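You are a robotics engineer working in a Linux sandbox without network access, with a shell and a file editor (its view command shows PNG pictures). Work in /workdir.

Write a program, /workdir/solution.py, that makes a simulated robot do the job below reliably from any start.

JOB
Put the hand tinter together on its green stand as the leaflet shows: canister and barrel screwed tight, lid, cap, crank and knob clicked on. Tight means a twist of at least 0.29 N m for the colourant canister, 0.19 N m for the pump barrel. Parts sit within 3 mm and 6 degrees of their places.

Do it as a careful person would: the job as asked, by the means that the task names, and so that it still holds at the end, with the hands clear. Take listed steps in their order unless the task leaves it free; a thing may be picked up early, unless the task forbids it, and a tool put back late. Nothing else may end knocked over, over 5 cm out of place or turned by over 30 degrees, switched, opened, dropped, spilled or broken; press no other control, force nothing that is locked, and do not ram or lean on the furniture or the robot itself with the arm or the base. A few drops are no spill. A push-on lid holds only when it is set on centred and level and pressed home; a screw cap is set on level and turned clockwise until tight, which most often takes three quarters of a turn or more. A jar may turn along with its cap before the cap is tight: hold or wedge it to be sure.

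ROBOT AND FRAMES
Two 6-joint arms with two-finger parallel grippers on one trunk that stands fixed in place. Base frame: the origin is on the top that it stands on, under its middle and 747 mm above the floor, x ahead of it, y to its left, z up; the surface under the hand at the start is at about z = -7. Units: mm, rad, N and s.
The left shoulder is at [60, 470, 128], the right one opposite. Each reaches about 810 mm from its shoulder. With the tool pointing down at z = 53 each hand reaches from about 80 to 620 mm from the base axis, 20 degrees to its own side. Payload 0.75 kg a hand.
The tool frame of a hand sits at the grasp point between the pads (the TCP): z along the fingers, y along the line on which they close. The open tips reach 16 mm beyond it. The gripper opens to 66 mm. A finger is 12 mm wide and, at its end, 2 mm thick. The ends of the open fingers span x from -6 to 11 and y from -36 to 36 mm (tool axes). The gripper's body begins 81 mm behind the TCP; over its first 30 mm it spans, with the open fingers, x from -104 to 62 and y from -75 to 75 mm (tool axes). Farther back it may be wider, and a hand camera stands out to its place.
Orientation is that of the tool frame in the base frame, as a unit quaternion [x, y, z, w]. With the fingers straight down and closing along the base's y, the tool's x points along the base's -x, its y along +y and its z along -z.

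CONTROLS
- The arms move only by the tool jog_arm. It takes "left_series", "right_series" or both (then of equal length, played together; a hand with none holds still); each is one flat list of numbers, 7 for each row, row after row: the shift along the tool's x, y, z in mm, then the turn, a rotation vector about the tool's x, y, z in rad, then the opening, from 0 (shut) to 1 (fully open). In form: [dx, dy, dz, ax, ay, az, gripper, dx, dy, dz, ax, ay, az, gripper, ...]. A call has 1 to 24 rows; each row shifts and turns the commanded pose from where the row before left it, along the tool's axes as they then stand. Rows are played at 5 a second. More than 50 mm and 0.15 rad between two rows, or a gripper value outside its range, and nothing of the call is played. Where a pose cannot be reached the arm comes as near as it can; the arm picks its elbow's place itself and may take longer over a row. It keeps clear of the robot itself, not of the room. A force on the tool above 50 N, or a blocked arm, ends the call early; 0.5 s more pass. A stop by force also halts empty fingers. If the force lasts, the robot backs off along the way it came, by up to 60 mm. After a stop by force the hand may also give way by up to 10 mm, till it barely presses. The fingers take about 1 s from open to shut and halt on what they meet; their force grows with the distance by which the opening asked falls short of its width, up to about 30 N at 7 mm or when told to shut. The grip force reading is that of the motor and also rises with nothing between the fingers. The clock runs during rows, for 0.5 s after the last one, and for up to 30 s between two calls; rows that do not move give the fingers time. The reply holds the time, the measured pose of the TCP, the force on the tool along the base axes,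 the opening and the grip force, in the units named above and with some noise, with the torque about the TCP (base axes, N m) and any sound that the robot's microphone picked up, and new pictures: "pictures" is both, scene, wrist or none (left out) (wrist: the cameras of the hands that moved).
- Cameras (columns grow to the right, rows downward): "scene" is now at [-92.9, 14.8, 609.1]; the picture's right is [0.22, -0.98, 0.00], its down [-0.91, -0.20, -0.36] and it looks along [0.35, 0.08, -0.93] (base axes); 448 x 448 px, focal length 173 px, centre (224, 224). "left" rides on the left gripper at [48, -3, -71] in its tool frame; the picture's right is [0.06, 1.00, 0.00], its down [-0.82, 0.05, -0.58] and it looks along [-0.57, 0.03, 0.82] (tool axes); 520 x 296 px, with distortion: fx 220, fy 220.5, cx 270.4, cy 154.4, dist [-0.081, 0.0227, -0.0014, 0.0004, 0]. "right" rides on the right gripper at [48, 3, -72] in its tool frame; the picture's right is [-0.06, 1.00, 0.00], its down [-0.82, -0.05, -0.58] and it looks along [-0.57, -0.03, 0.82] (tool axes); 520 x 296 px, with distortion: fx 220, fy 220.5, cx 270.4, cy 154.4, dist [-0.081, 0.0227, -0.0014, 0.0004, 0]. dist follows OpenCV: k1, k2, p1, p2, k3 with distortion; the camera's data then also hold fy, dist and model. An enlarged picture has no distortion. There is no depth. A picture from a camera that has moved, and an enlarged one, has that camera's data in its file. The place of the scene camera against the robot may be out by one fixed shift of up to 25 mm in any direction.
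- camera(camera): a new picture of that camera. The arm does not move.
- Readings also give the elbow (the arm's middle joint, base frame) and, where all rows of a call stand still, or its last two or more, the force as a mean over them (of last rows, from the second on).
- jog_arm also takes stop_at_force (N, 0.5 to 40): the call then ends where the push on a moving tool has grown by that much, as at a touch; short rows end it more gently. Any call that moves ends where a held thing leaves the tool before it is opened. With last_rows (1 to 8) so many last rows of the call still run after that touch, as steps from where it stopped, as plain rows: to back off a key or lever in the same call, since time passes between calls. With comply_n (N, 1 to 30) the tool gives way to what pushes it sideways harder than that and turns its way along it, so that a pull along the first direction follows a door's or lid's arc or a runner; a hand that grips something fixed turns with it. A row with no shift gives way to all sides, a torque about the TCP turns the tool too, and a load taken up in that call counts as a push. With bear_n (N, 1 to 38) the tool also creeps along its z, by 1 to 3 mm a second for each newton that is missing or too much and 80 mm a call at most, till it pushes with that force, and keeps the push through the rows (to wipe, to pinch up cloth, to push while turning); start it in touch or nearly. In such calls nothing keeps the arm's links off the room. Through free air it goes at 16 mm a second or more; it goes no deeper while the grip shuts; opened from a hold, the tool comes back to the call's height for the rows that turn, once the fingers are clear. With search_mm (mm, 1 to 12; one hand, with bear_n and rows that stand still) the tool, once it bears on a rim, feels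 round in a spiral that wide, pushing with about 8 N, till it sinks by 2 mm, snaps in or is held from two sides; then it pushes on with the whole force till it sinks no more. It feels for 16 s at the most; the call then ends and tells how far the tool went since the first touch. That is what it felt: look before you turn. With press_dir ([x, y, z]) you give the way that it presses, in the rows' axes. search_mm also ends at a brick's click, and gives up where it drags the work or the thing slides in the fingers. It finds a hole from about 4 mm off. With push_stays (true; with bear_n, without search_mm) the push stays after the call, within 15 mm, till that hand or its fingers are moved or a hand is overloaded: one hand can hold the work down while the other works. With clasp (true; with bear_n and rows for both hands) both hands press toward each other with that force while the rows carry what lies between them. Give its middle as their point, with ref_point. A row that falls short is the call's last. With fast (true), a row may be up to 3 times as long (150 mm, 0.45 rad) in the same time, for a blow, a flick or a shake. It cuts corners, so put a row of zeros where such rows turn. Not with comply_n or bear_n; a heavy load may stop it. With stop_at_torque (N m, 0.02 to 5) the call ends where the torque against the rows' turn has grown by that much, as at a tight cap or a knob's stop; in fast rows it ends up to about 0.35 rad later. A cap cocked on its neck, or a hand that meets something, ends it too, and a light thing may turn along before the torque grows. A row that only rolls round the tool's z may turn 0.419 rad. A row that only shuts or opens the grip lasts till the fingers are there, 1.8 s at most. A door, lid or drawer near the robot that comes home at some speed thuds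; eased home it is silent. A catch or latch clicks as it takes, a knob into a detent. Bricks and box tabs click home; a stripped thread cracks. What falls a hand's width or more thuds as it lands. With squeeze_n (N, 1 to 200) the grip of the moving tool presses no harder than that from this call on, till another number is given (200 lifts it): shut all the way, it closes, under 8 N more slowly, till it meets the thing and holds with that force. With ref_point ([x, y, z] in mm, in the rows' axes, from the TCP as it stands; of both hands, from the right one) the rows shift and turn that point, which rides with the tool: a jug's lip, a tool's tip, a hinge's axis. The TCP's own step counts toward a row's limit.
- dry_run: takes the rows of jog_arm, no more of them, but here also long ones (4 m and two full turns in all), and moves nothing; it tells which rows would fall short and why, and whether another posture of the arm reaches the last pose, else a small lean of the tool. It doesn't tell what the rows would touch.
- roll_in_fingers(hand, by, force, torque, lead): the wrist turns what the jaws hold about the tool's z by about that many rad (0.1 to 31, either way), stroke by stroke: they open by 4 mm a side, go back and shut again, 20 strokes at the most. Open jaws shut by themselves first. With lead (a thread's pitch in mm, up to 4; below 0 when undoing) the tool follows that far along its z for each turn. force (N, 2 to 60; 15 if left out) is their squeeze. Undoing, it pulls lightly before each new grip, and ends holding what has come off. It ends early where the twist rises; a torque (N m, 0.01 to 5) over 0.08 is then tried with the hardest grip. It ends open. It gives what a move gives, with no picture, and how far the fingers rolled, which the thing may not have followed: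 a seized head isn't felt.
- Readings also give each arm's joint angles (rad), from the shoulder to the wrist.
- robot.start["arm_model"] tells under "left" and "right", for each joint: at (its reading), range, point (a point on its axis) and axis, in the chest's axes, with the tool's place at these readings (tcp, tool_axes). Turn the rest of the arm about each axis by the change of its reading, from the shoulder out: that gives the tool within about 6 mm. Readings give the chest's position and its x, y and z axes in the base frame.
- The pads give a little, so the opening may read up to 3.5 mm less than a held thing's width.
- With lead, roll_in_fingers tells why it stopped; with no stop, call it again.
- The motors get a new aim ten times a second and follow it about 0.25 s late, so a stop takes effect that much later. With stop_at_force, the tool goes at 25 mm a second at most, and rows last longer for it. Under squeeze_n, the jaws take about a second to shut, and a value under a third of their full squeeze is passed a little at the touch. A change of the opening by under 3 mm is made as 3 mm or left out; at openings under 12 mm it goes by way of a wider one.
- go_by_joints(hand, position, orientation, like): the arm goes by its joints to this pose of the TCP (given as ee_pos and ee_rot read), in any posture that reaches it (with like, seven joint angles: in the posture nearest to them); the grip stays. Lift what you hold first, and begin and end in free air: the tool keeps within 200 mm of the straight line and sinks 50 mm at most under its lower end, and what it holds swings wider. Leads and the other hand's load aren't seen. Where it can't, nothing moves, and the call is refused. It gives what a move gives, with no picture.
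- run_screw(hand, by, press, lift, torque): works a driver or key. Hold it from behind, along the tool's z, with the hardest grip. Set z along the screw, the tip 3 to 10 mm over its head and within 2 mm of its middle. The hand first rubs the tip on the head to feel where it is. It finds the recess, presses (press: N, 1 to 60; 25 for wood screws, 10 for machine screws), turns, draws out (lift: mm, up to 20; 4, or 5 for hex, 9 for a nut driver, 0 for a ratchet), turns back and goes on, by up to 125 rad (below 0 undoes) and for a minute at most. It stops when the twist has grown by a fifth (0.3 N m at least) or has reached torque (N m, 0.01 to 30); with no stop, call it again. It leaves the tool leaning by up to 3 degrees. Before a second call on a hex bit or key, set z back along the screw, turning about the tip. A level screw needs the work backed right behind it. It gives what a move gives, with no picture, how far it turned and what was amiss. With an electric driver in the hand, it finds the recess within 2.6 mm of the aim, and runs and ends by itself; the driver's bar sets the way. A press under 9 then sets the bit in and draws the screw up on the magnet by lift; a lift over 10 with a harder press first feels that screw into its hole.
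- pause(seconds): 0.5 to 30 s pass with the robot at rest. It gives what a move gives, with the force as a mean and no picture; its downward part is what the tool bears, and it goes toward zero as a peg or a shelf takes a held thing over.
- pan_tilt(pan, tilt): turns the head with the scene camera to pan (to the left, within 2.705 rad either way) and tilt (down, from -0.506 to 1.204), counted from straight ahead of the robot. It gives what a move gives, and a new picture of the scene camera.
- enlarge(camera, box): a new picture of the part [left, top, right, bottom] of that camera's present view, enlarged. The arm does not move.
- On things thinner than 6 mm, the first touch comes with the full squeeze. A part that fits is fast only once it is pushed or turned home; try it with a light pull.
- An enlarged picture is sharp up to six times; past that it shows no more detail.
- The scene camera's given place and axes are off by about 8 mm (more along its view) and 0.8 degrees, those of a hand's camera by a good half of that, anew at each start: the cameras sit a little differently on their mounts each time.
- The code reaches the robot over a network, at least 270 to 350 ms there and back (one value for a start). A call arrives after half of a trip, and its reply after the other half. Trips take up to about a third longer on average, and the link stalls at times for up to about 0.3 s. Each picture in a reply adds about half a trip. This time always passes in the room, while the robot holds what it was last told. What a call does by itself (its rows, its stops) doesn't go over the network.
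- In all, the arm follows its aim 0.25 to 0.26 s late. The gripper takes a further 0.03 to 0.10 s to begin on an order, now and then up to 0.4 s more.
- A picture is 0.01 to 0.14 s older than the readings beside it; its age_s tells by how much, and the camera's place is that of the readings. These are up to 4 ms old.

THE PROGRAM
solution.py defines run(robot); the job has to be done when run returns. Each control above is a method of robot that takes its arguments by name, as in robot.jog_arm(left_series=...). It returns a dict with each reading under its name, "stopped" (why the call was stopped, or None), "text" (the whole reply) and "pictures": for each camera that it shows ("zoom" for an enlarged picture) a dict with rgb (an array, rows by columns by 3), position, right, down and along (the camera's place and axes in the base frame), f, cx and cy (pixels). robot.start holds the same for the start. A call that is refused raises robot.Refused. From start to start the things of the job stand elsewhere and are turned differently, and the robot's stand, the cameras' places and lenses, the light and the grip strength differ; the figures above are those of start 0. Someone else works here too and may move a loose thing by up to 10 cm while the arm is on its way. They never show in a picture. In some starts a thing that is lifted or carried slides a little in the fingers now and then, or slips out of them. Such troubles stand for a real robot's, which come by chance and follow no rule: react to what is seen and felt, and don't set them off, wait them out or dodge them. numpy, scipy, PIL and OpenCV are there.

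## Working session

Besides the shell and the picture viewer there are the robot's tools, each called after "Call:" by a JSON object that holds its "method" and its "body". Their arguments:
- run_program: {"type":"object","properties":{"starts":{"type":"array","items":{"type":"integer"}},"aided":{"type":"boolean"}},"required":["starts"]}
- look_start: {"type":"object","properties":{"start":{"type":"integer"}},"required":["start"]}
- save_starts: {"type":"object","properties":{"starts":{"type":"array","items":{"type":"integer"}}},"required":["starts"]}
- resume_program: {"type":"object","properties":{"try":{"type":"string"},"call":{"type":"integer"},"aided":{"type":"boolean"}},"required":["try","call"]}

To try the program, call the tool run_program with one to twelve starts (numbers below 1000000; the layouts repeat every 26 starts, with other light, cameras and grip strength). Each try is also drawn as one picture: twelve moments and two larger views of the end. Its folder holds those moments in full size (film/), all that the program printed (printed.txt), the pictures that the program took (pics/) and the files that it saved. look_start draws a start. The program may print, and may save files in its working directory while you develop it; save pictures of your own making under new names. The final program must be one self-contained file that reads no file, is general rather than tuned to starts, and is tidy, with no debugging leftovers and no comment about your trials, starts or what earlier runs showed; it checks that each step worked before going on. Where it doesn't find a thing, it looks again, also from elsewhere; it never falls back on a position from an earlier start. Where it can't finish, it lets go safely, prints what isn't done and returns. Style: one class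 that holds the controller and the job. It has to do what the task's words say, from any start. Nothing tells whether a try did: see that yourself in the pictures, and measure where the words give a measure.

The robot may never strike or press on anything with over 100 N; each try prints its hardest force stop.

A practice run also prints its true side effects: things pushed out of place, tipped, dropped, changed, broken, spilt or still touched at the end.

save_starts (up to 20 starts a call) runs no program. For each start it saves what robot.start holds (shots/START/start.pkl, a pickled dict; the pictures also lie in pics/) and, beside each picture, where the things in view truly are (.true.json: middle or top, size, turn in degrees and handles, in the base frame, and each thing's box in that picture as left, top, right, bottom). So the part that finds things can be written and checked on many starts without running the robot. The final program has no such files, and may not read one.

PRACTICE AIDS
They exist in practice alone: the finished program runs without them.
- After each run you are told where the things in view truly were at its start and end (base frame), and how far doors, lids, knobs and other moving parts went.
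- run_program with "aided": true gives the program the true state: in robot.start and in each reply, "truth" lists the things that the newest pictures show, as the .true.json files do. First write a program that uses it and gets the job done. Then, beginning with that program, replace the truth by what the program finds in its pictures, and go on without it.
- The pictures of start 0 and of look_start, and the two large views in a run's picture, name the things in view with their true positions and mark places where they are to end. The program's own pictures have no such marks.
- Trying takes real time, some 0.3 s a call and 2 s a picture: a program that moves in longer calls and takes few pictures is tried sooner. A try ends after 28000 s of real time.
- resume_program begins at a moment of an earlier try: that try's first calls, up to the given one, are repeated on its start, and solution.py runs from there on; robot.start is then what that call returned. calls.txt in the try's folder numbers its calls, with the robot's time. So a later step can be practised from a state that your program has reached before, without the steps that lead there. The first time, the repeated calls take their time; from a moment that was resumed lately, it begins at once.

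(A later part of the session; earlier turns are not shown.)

Call:
{"method": "run_program", "body": {"starts": [2,3,4,5,6,7,8,9,10,11], "aided": true}}

```text
start 2: the program ran to its end; ended at 1463 s after 853 calls; force stops 0; side effects: none; picture: runs/041_start2/film.png
truly, at the start (base frame, mm): canister seal middle [50.0, 167.0, -1.0], turned -43.0 degrees; stirring paddle middle [311.0, -15.0, 56.0], turned -85.0 degrees; pump valve middle [311.0, 130.0, 7.0], turned -164.0 degrees; pump plunger middle [316.0, -80.0, 52.0], turned -85.0 degrees; dose collar middle [209.0, -8.0, 2.0], turned 0.0 degrees; colourant canister middle [389.0, 286.0, 23.0], turned 170.0 degrees; canister lid middle [93.0, 336.0, 4.0], turned 68.0 degrees; stirring crank middle [206.0, 360.0, 4.0], turned -82.0 degrees; pump barrel middle [410.0, -138.0, 12.0], turned 117.0 degrees; barrel cap middle [264.0, 286.0, 4.0], turned 163.0 degrees; plunger knob middle [133.0, 15.0, 8.0], turned 133.0 degrees; teal t-shirt middle [362.0, -408.0, 27.0], its own corners (two of the hem, then the upper outer ends) [[283.0, -419.0, -3.0], [354.0, -404.0, -3.0], [419.0, -502.0, -4.0], [301.0, -336.0, -4.0]], the middle of its top edge [447.0, -423.0, 0.0], 20% lying open; leaflet middle [614.0, -597.0, 128.0], turned -85.0 degrees; leaflet middle [596.0, 115.0, 128.0], turned -87.0 degrees
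truly, at the end (base frame, mm): stirring paddle middle [195.0, 170.0, 147.0], turned -85.0 degrees; pump valve middle [202.0, 86.0, 78.0], turned -76.0 degrees; pump plunger middle [202.0, 86.0, 146.0], turned 6.0 degrees; dose collar middle [202.0, 86.0, 178.0], turned -24.0 degrees; colourant canister middle [195.0, 171.0, 126.0], turned 179.0 degrees; canister lid middle [195.0, 171.0, 181.0], turned 27.0 degrees; stirring crank middle [196.0, 155.0, 206.0], turned -86.0 degrees; pump barrel middle [202.0, 86.0, 113.0], turned -40.0 degrees; barrel cap middle [202.0, 86.0, 163.0], turned -174.0 degrees; plunger knob middle [202.0, 85.0, 203.0], turned -133.0 degrees; teal t-shirt middle [362.0, -408.0, 27.0], its own corners (two of the hem, then the upper outer ends) [[283.0, -419.0, -3.0], [354.0, -404.0, -3.0], [419.0, -502.0, -4.0], [301.0, -336.0, -4.0]], the middle of its top edge [447.0, -423.0, 0.0], 20% lying open
todo 0

start 3: the program ran to its end; ended at 1501 s after 801 calls; force stops 0; side effects: none; picture: runs/041_start3/film.png
truly, at the start (base frame, mm): canister seal middle [360.0, 109.0, 0.0], turned -55.0 degrees; stirring paddle middle [327.0, -46.0, 56.0], turned -93.0 degrees; pump plunger middle [324.0, -111.0, 53.0], turned -93.0 degrees; dose collar middle [68.0, 46.0, 3.0], turned 13.0 degrees; colourant canister middle [204.0, 269.0, 24.0], turned -118.0 degrees; canister lid middle [376.0, 211.0, 4.0], turned -134.0 degrees; stirring crank middle [93.0, 152.0, 5.0], turned 17.0 degrees; pump barrel middle [43.0, -145.0, 13.0], turned -52.0 degrees; barrel cap middle [407.0, -24.0, 4.0], turned 159.0 degrees; plunger knob middle [411.0, -151.0, 9.0], turned -59.0 degrees; leaflet middle [593.0, 105.0, 128.0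], turned -81.0 degrees; teal t-shirt middle [327.0, -442.0, 28.0], its own corners (two of the hem, then the upper outer ends) [[248.0, -443.0, -3.0], [320.0, -437.0, -3.0], [372.0, -542.0, -3.0], [276.0, -363.0, -3.0]], the middle of its top edge [410.0, -468.0, 1.0], 20% lying open
truly, at the end (base frame, mm): canister seal middle [235.0, 153.0, 70.0], turned -90.0 degrees; stirring paddle middle [235.0, 153.0, 147.0], turned -91.0 degrees; pump plunger middle [232.0, 68.0, 147.0], turned -50.0 degrees; dose collar middle [231.0, 68.0, 179.0], turned 41.0 degrees; colourant canister middle [236.0, 154.0, 126.0], turned 95.0 degrees; canister lid middle [236.0, 154.0, 181.0], turned -136.0 degrees; stirring crank middle [235.0, 138.0, 206.0], turned -93.0 degrees; pump barrel middle [232.0, 69.0, 113.0], turned -18.0 degrees; barrel cap middle [232.0, 69.0, 164.0], turned -160.0 degrees; plunger knob middle [232.0, 68.0, 203.0], turned -63.0 degrees; teal t-shirt middle [327.0, -442.0, 28.0], its own corners (two of the hem, then the upper outer ends) [[248.0, -443.0, -3.0], [320.0, -437.0, -3.0], [372.0, -542.0, -3.0], [276.0, -363.0, -3.0]], the middle of its top edge [410.0, -468.0, 1.0], 20% lying open; leaflet middle [553.0, -661.0, 128.0], turned -93.0 degrees
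todo 0

start 4: the program ran to its end; ended at 1474 s after 853 calls; force stops 0; side effects: none; picture: runs/041_start4/film.png
truly, at the start (base frame, mm): canister seal middle [16.0, 180.0, -1.0], turned 164.0 degrees; stirring paddle middle [300.0, 12.0, 56.0], turned -76.0 degrees; pump valve middle [279.0, 130.0, 7.0], turned 98.0 degrees; pump plunger middle [315.0, -51.0, 52.0], turned -76.0 degrees; dose collar middle [81.0, 157.0, 2.0], turned -14.0 degrees; colourant canister middle [233.0, 297.0, 23.0], turned 21.0 degrees; canister lid middle [308.0, 210.0, 4.0], turned 30.0 degrees; stirring crank middle [226.0, 392.0, 4.0], turned -62.0 degrees; pump barrel middle [104.0, -248.0, 12.0], turned 127.0 degrees; barrel cap middle [400.0, 43.0, 4.0], turned 92.0 degrees; plunger knob middle [409.0, -59.0, 8.0], turned 167.0 degrees; leaflet middle [552.0, 177.0, 128.0], turned -75.0 degrees; teal t-shirt middle [412.0, -368.0, 27.0], its own corners (two of the hem, then the upper outer ends) [[336.0, -391.0, -3.0], [404.0, -365.0, -3.0], [483.0, -451.0, -4.0], [340.0, -306.0, -4.0]], the middle of its top edge [498.0, -369.0, 0.0], 20% lying open
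truly, at the end (base frame, mm): stirring paddle middle [156.0, 177.0, 147.0], turned -76.0 degrees; pump plunger middle [176.0, 95.0, 146.0], turned -17.0 degrees; dose collar middle [176.0, 96.0, 178.0], turned 60.0 degrees; colourant canister middle [156.0, 178.0, 126.0], turned 24.0 degrees; canister lid middle [156.0, 178.0, 181.0], turned 28.0 degrees; stirring crank middle [159.0, 162.0, 206.0], turned -77.0 degrees; pump barrel middle [176.0, 95.0, 113.0], turned -121.0 degrees; barrel cap middle [176.0, 95.0, 163.0], turned 45.0 degrees; plunger knob middle [176.0, 95.0, 202.0], turned 106.0 degrees; teal t-shirt middle [412.0, -368.0, 27.0], its own corners (two of the hem, then the upper outer ends) [[336.0, -391.0, -3.0], [404.0, -365.0, -3.0], [483.0, -451.0, -4.0], [340.0, -306.0, -4.0]], the middle of its top edge [498.0, -369.0, 0.0], 20% lying open
todo 0

start 5: the program ran to its end; ended at 354 s after 147 calls; force stops 0; side effects: none; picture: runs/041_start5/film.png
truly, at the start (base frame, mm): canister seal middle [146.0, 361.0, 1.0], turned -84.0 degrees; stirring paddle middle [312.0, 16.0, 57.0], turned -76.0 degrees; pump plunger middle [328.0, -47.0, 54.0], turned -76.0 degrees; dose collar middle [424.0, -175.0, 4.0], turned 47.0 degrees; colourant canister middle [275.0, 461.0, 25.0], turned 55.0 degrees; canister lid middle [315.0, 144.0, 5.0], turned -112.0 degrees; stirring crank middle [290.0, 334.0, 6.0], turned -104.0 degrees; pump barrel middle [441.0, 24.0, 14.0], turned -118.0 degrees; barrel cap middle [19.0, 163.0, 5.0], turned -18.0 degrees; plunger knob middle [223.0, -12.0, 10.0], turned 92.0 degrees; leaflet middle [523.0, 342.0, 129.0], turned -80.0 degrees; teal t-shirt middle [427.0, -362.0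, 29.0], its own corners (two of the hem, then the upper outer ends) [[352.0, -387.0, -2.0], [419.0, -360.0, -2.0], [499.0, -446.0, -2.0], [355.0, -302.0, -2.0]], the middle of its top edge [514.0, -364.0, 2.0], 20% lying open
truly, at the end (base frame, mm): canister seal middle [167.0, 180.0, 71.0], turned -145.0 degrees; stirring paddle middle [312.0, 16.0, 57.0], turned -76.0 degrees; pump plunger middle [328.0, -47.0, 54.0], turned -76.0 degrees; dose collar middle [424.0, -175.0, 4.0], turned 47.0 degrees; colourant canister middle [275.0, 461.0, 25.0], turned 55.0 degrees; canister lid middle [315.0, 144.0, 5.0], turned -112.0 degrees; stirring crank middle [290.0, 334.0, 6.0], turned -104.0 degrees; pump barrel middle [441.0, 24.0, 14.0], turned -118.0 degrees; barrel cap middle [19.0, 163.0, 5.0], turned -18.0 degrees; plunger knob middle [223.0, -12.0, 10.0], turned 92.0 degrees; teal t-shirt middle [427.0, -362.0, 29.0], its own corners (two of the hem, then the upper outer ends) [[352.0, -387.0, -2.0], [419.0, -360.0, -2.0], [499.0, -446.0, -2.0], [355.0, -302.0, -2.0]], the middle of its top edge [514.0, -364.0, 2.0], 20% lying open; leaflet middle [523.0, 342.0, 129.0], turned -80.0 degrees
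todo 10

start 6: the program ran to its end; ended at 1163 s after 623 calls; force stops 0; side effects: none; picture: runs/041_start6/film.png
truly, at the start (base frame, mm): canister seal middle [378.0, 391.0, -6.0], turned -45.0 degrees; stirring paddle middle [334.0, 81.0, 51.0], turned -105.0 degrees; pump plunger middle [317.0, 18.0, 47.0], turned -105.0 degrees; dose collar middle [163.0, 30.0, -3.0], turned 167.0 degrees; colourant canister middle [406.0, 257.0, 18.0], turned -68.0 degrees; canister lid middle [363.0, 517.0, -1.0], turned -118.0 degrees; stirring crank middle [221.0, 451.0, -1.0], turned -8.0 degrees; pump barrel middle [96.0, 130.0, 7.0], turned -86.0 degrees; barrel cap middle [223.0, 333.0, -1.0], turned 132.0 degrees; plunger knob middle [382.0, 158.0, 3.0], turned -139.0 degrees; leaflet middle [427.0, -568.0, 123.0], turned -105.0 degrees; teal t-shirt middle [252.0, -307.0, 22.0], its own corners (two of the hem, then the upper outer ends) [[174.0, -291.0, -8.0], [246.0, -301.0, -9.0], [275.0, -414.0, -9.0], [218.0, -218.0, -9.0]], the middle of its top edge [327.0, -349.0, -5.0], 20% lying open
truly, at the end (base frame, mm): canister seal middle [286.0, 295.0, 64.0], turned -45.0 degrees; stirring paddle middle [286.0, 295.0, 142.0], turned -103.0 degrees; pump plunger middle [317.0, 18.0, 47.0], turned -105.0 degrees; dose collar middle [163.0, 30.0, -3.0], turned 167.0 degrees; colourant canister middle [286.0, 295.0, 121.0], turned 2.0 degrees; canister lid middle [286.0, 295.0, 176.0], turned -117.0 degrees; stirring crank middle [330.0, 450.0, -1.0], turned 0.0 degrees; pump barrel middle [96.0, 130.0, 7.0], turned -86.0 degrees; barrel cap middle [223.0, 333.0, -1.0], turned 132.0 degrees; plunger knob middle [382.0,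 158.0, 3.0], turned -139.0 degrees; leaflet middle [427.0, -568.0, 123.0], turned -105.0 degrees; teal t-shirt middle [252.0, -307.0, 22.0], its own corners (two of the hem, then the upper outer ends) [[174.0, -291.0, -8.0], [246.0, -301.0, -9.0], [275.0, -414.0, -9.0], [218.0, -218.0, -9.0]], the middle of its top edge [327.0, -349.0, -5.0], 20% lying open
todo 7

start 7: the program ran to its end; ended at 1240 s after 691 calls; force stops 0; side effects: none; picture: runs/041_start7/film.png
truly, at the start (base frame, mm): canister seal middle [280.0, 365.0, -3.0], turned 78.0 degrees; stirring paddle middle [362.0, 74.0, 53.0], turned -84.0 degrees; pump plunger middle [368.0, 9.0, 50.0], turned -84.0 degrees; dose collar middle [106.0, -116.0, 0.0], turned 92.0 degrees; colourant canister middle [266.0, 508.0, 21.0], turned 175.0 degrees; canister lid middle [42.0, 306.0, 1.0], turned 112.0 degrees; stirring crank middle [362.0, 276.0, 1.0], turned 140.0 degrees; pump barrel middle [226.0, 18.0, 10.0], turned -142.0 degrees; barrel cap middle [165.0, -81.0, 1.0], turned -136.0 degrees; plunger knob middle [427.0, 105.0, 6.0], turned 60.0 degrees; teal t-shirt middle [418.0, -318.0, 24.0], its own corners (two of the hem, then the upper outer ends) [[340.0, -330.0, -6.0], [411.0, -315.0, -6.0], [477.0, -411.0, -6.0], [356.0, -247.0, -6.0]], the middle of its top edge [504.0, -332.0, -2.0], 20% lying open; leaflet middle [673.0, -503.0, 125.0], turned -84.0 degrees
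truly, at the end (base frame, mm): canister seal middle [243.0, 259.0, 67.0], turned 71.0 degrees; stirring paddle middle [243.0, 258.0, 144.0], turned -83.0 degrees; pump plunger middle [252.0, 174.0, 144.0], turned -100.0 degrees; dose collar middle [252.0, 173.0, 176.0], turned 129.0 degrees; colourant canister middle [243.0, 258.0, 123.0], turned 108.0 degrees; canister lid middle [243.0, 258.0, 178.0], turned 117.0 degrees; stirring crank middle [245.0, 243.0, 203.0], turned -84.0 degrees; pump barrel middle [252.0, 174.0, 110.0], turned -160.0 degrees; barrel cap middle [252.0, 174.0, 160.0], turned -130.0 degrees; plunger knob middle [252.0, 173.0, 200.0], turned 20.0 degrees; teal t-shirt middle [418.0, -318.0, 24.0], its own corners (two of the hem, then the upper outer ends) [[340.0, -330.0, -6.0], [411.0, -315.0, -6.0], [477.0, -411.0, -6.0], [356.0, -247.0, -6.0]], the middle of its top edge [504.0, -332.0, -2.0], 20% lying open
todo 0

start 8: the program ran to its end; ended at 1701 s after 904 calls; force stops 0; side effects: none; picture: runs/041_start8/film.png
truly, at the start (base frame, mm): canister seal middle [123.0, 131.0, -4.0], turned 170.0 degrees; stirring paddle middle [339.0, -43.0, 52.0], turned -95.0 degrees; pump plunger middle [333.0, -108.0, 49.0], turned -95.0 degrees; dose collar middle [270.0, -232.0, -1.0], turned 83.0 degrees; colourant canister middle [62.0, 271.0, 20.0], turned 39.0 degrees; canister lid middle [304.0, 306.0, 0.0], turned 134.0 degrees; stirring crank middle [351.0, 93.0, 1.0], turned 53.0 degrees; pump barrel middle [122.0, -37.0, 9.0], turned -106.0 degrees; barrel cap middle [420.0, 148.0, 0.0], turned 25.0 degrees; plunger knob middle [373.0, 23.0, 5.0], turned 120.0 degrees; leaflet middle [601.0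, 96.0, 124.0], turned -108.0 degrees; teal t-shirt middle [323.0, -439.0, 24.0], its own corners (two of the hem, then the upper outer ends) [[244.0, -437.0, -7.0], [316.0, -434.0, -7.0], [363.0, -541.0, -7.0], [275.0, -358.0, -7.0]], the middle of its top edge [404.0, -468.0, -3.0], 20% lying open
truly, at the end (base frame, mm): stirring paddle middle [256.0, 159.0, 143.0], turned -98.0 degrees; pump plunger middle [249.0, 75.0, 143.0], turned -50.0 degrees; dose collar middle [249.0, 75.0, 175.0], turned 135.0 degrees; colourant canister middle [256.0, 160.0, 122.0], turned 97.0 degrees; canister lid middle [256.0, 160.0, 177.0], turned 127.0 degrees; stirring crank middle [255.0, 144.0, 202.0], turned -94.0 degrees; pump barrel middle [249.0, 75.0, 109.0], turned -48.0 degrees; barrel cap middle [249.0, 75.0, 159.0], turned -17.0 degrees; plunger knob middle [249.0, 74.0, 199.0], turned 84.0 degrees; teal t-shirt middle [323.0, -439.0, 24.0], its own corners (two of the hem, then the upper outer ends) [[244.0, -437.0, -7.0], [316.0, -434.0, -7.0], [363.0, -541.0, -7.0], [275.0, -358.0, -7.0]], the middle of its top edge [404.0, -468.0, -3.0], 20% lying open; leaflet middle [539.0, -668.0, 124.0], turned -95.0 degrees
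todo 0

start 9: the program ran to its end; ended at 1588 s after 877 calls; force stops 0; side effects: none; picture: runs/041_start9/film.png
truly, at the start (base frame, mm): canister seal middle [367.0, 266.0, -5.0], turned 7.0 degrees; stirring paddle middle [352.0, -5.0, 52.0], turned -92.0 degrees; pump valve middle [404.0, 202.0, 3.0], turned 74.0 degrees; pump plunger middle [350.0, -70.0, 48.0], turned -92.0 degrees; dose collar middle [76.0, -70.0, -2.0], turned -143.0 degrees; colourant canister middle [107.0, 180.0, 19.0], turned 91.0 degrees; canister lid middle [142.0, 308.0, 0.0], turned -145.0 degrees; stirring crank middle [348.0, 159.0, 0.0], turned -154.0 degrees; pump barrel middle [438.0, -118.0, 8.0], turned 105.0 degrees; barrel cap middle [257.0, -195.0, 0.0], turned 94.0 degrees; plunger knob middle [422.0, 47.0, 4.0], turned -147.0 degrees; teal t-shirt middle [359.0, -401.0, 23.0], its own corners (two of the hem, then the upper outer ends) [[279.0, -404.0, -7.0], [352.0, -397.0, -8.0], [405.0, -501.0, -8.0], [306.0, -323.0, -8.0]], the middle of its top edge [442.0, -426.0, -4.0], 20% lying open; leaflet middle [588.0, -617.0, 124.0], turned -92.0 degrees
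truly, at the end (base frame, mm): canister seal middle [258.0, 193.0, 65.0], turned 7.0 degrees; stirring paddle middle [257.0, 192.0, 143.0], turned -89.0 degrees; pump valve middle [255.0, 108.0, 74.0], turned 44.0 degrees; pump plunger middle [256.0, 105.0, 143.0], turned -69.0 degrees; dose collar middle [76.0, -70.0, -2.0], turned -143.0 degrees; colourant canister middle [257.0, 193.0, 122.0], turned 39.0 degrees; canister lid middle [257.0, 193.0, 177.0], turned -87.0 degrees; stirring crank middle [256.0, 177.0, 202.0], turned -95.0 degrees; pump barrel middle [255.0, 108.0, 109.0], turned -152.0 degrees; barrel cap middle [257.0, 104.0, 164.0], turned 171.0 degrees; plunger knob middle [422.0, 47.0, 4.0], turned -147.0 degrees; teal t-shirt middle [359.0, -401.0, 23.0], its own corners (two of the hem, then the upper outer ends) [[279.0, -404.0, -7.0], [352.0, -397.0, -8.0], [405.0, -501.0, -8.0], [306.0, -323.0, -8.0]], the middle of its top edge [442.0, -426.0, -4.0], 20% lying open; leaflet middle [588.0, -617.0, 124.0], turned -92.0 degrees
todo 3

start 10: the program ran to its end; ended at 1661 s after 827 calls; force stops 0; side effects: none; picture: runs/041_start10/film.png
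truly, at the start (base frame, mm): canister seal middle [157.0, 67.0, -3.0], turned 17.0 degrees; stirring paddle middle [371.0, -5.0, 54.0], turned -91.0 degrees; pump valve middle [514.0, -37.0, 5.0], turned -67.0 degrees; pump plunger middle [370.0, -70.0, 50.0], turned -91.0 degrees; dose collar middle [466.0, 7.0, 0.0], turned -105.0 degrees; colourant canister middle [313.0, 314.0, 21.0], turned 137.0 degrees; canister lid middle [430.0, 250.0, 2.0], turned -5.0 degrees; stirring crank middle [382.0, 493.0, 2.0], turned 146.0 degrees; pump barrel middle [96.0, -25.0, 10.0], turned -114.0 degrees; barrel cap middle [144.0, 232.0, 2.0], turned -7.0 degrees; plunger knob middle [236.0, -99.0, 6.0], turned -4.0 degrees; leaflet middle [637.0, 243.0, 126.0], turned -86.0 degrees; teal t-shirt middle [385.0, -401.0, 25.0], its own corners (two of the hem, then the upper outer ends) [[306.0, -404.0, -5.0], [378.0, -396.0, -6.0], [433.0, -499.0, -6.0], [331.0, -323.0, -6.0]], the middle of its top edge [468.0, -424.0, -2.0], 20% lying open
truly, at the end (base frame, mm): stirring paddle middle [273.0, 191.0, 145.0], turned -89.0 degrees; pump valve middle [272.0, 106.0, 76.0], turned 7.0 degrees; pump plunger middle [281.0, 98.0, 203.0], turned -62.0 degrees; dose collar middle [466.0, 7.0, 0.0], turned -105.0 degrees; colourant canister middle [273.0, 191.0, 124.0], turned 41.0 degrees; canister lid middle [273.0, 191.0, 179.0], turned -51.0 degrees; stirring crank middle [274.0, 176.0, 204.0], turned -88.0 degrees; pump barrel middle [272.0, 106.0, 111.0], turned 73.0 degrees; barrel cap middle [144.0, 232.0, 2.0], turned -7.0 degrees; plunger knob middle [236.0, -99.0, 6.0], turned -4.0 degrees; teal t-shirt middle [385.0, -401.0, 25.0], its own corners (two of the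 hem, then the upper outer ends) [[306.0, -404.0, -5.0], [378.0, -396.0, -6.0], [433.0, -499.0, -6.0], [331.0, -323.0, -6.0]], the middle of its top edge [468.0, -424.0, -2.0], 20% lying open
todo 4

start 11: the program ran to its end; ended at 1550 s after 929 calls; force stops 0; side effects: none; picture: runs/041_start11/film.png
truly, at the start (base frame, mm): canister seal middle [398.0, 290.0, 3.0], turned 153.0 degrees; stirring paddle middle [363.0, -26.0, 59.0], turned -96.0 degrees; pump valve middle [373.0, 38.0, 11.0], turned 70.0 degrees; pump plunger middle [356.0, -91.0, 56.0], turned -96.0 degrees; dose collar middle [452.0, 141.0, 6.0], turned -110.0 degrees; colourant canister middle [181.0, 23.0, 27.0], turned 103.0 degrees; canister lid middle [340.0, 452.0, 7.0], turned 115.0 degrees; stirring crank middle [195.0, 375.0, 8.0], turned 119.0 degrees; pump barrel middle [251.0, -110.0, 16.0], turned -128.0 degrees; barrel cap middle [204.0, 289.0, 7.0], turned -21.0 degrees; plunger knob middle [388.0, 172.0, 12.0], turned -139.0 degrees; leaflet middle [612.0, 58.0, 131.0], turned -102.0 degrees
truly, at the end (base frame, mm): canister seal middle [285.0, 178.0, 73.0], turned 143.0 degrees; stirring paddle middle [285.0, 178.0, 150.0], turned -97.0 degrees; pump valve middle [276.0, 94.0, 82.0], turned -146.0 degrees; pump plunger middle [276.0, 94.0, 150.0], turned -62.0 degrees; dose collar middle [276.0, 94.0, 182.0], turned -129.0 degrees; colourant canister middle [284.0, 178.0, 129.0], turned 34.0 degrees; canister lid middle [284.0, 178.0, 184.0], turned 93.0 degrees; stirring crank middle [283.0, 163.0, 209.0], turned -97.0 degrees; pump barrel middle [275.0, 94.0, 116.0], turned -23.0 degrees; barrel cap middle [275.0, 94.0, 166.0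], turned -12.0 degrees; plunger knob middle [276.0, 93.0, 206.0], turned -135.0 degrees; teal t-shirt middle [338.0, -422.0, 31.0], its own corners (two of the hem, then the upper outer ends) [[259.0, -418.0, 0.0], [331.0, -417.0, 0.0], [376.0, -525.0, 0.0], [292.0, -339.0, 0.0]], the middle of its top edge [419.0, -453.0, 4.0], 20% lying open; leaflet middle [549.0, -655.0, 131.0], turned -96.0 degrees
todo 0
```

```bash
cd /workdir && ls && cat bad.sh tr.sh
```

```text
__pycache__
ba0.py
ba1.py
ba2.py
bad.sh
build.sh
cal.pkl
cal0.py
cal1.py
cal2.py
cal3.py
cal4.py
cmdq.py
crank0.py
det0.py
det1.py
dev.py
dims0.py
dims1.py
ed.py
err0.py
err1.py
exp1.py
exp1a.py
fing.py
fing2.py
fit0.py
gt.pkl
gt.py
gt2.py
mech.py
mont.py
parts
pics
proto.py
rd.py
runs
scr.py
shots
show_gt.py
sol.py
solution.py
start0
t1.py
t10.py
t11.py
t2.py
t3.py
t4.py
t5.py
t6.py
t7.py
t8.py
t9.py
tr.sh
tracer.py
vis.py
wrapper.py
#!/bin/bash
# only the unusual lines
/workdir/tr.sh "$@" | grep -v -E "^ #.* FS| base |survey| room | plan (left|right) |settle [0-7] |STEP|look [a-z]* r(1\.|0\.[789])[0-9]* moved \[ ?-?[0-3]\.[0-9]? +-?[0-3]\.[0-9]? +-?[0-3]\.|inspect True|load r(1\.|0\.[89])[0-9]* sh[0-9.]* \[ ?-?0\.[0-9]? +-?0\.[0-9]? +-?[01]\.[0-9]? ?\] \[ ?-?[0-2]\.[0-9]? +-?[0-2]\.| lower .* ok |torque grew|heard: snap" | awk '{if ($3=="take") {t=$0} else {if (t!="" && $0 !~ /^ /) print t; t=""; print}}' | cut -c1-140
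#!/bin/bash
# tr.sh run from to
awk -v a=${2:-0} -v b=${3:-99999} '{if ($1 ~ /^[0-9]+$/) n=$1; else if ($1 ~ /^#[0-9]+$/) n=substr($1,2)+0; if (n>=a && n<=b) print}' /workdir/runs/$1/trace.txt | sed 's/the force on the tool changed by as much as was asked/FS/; s/the left tool went since the first touch/went/; s/  */ /g'| cut -c1-190
```

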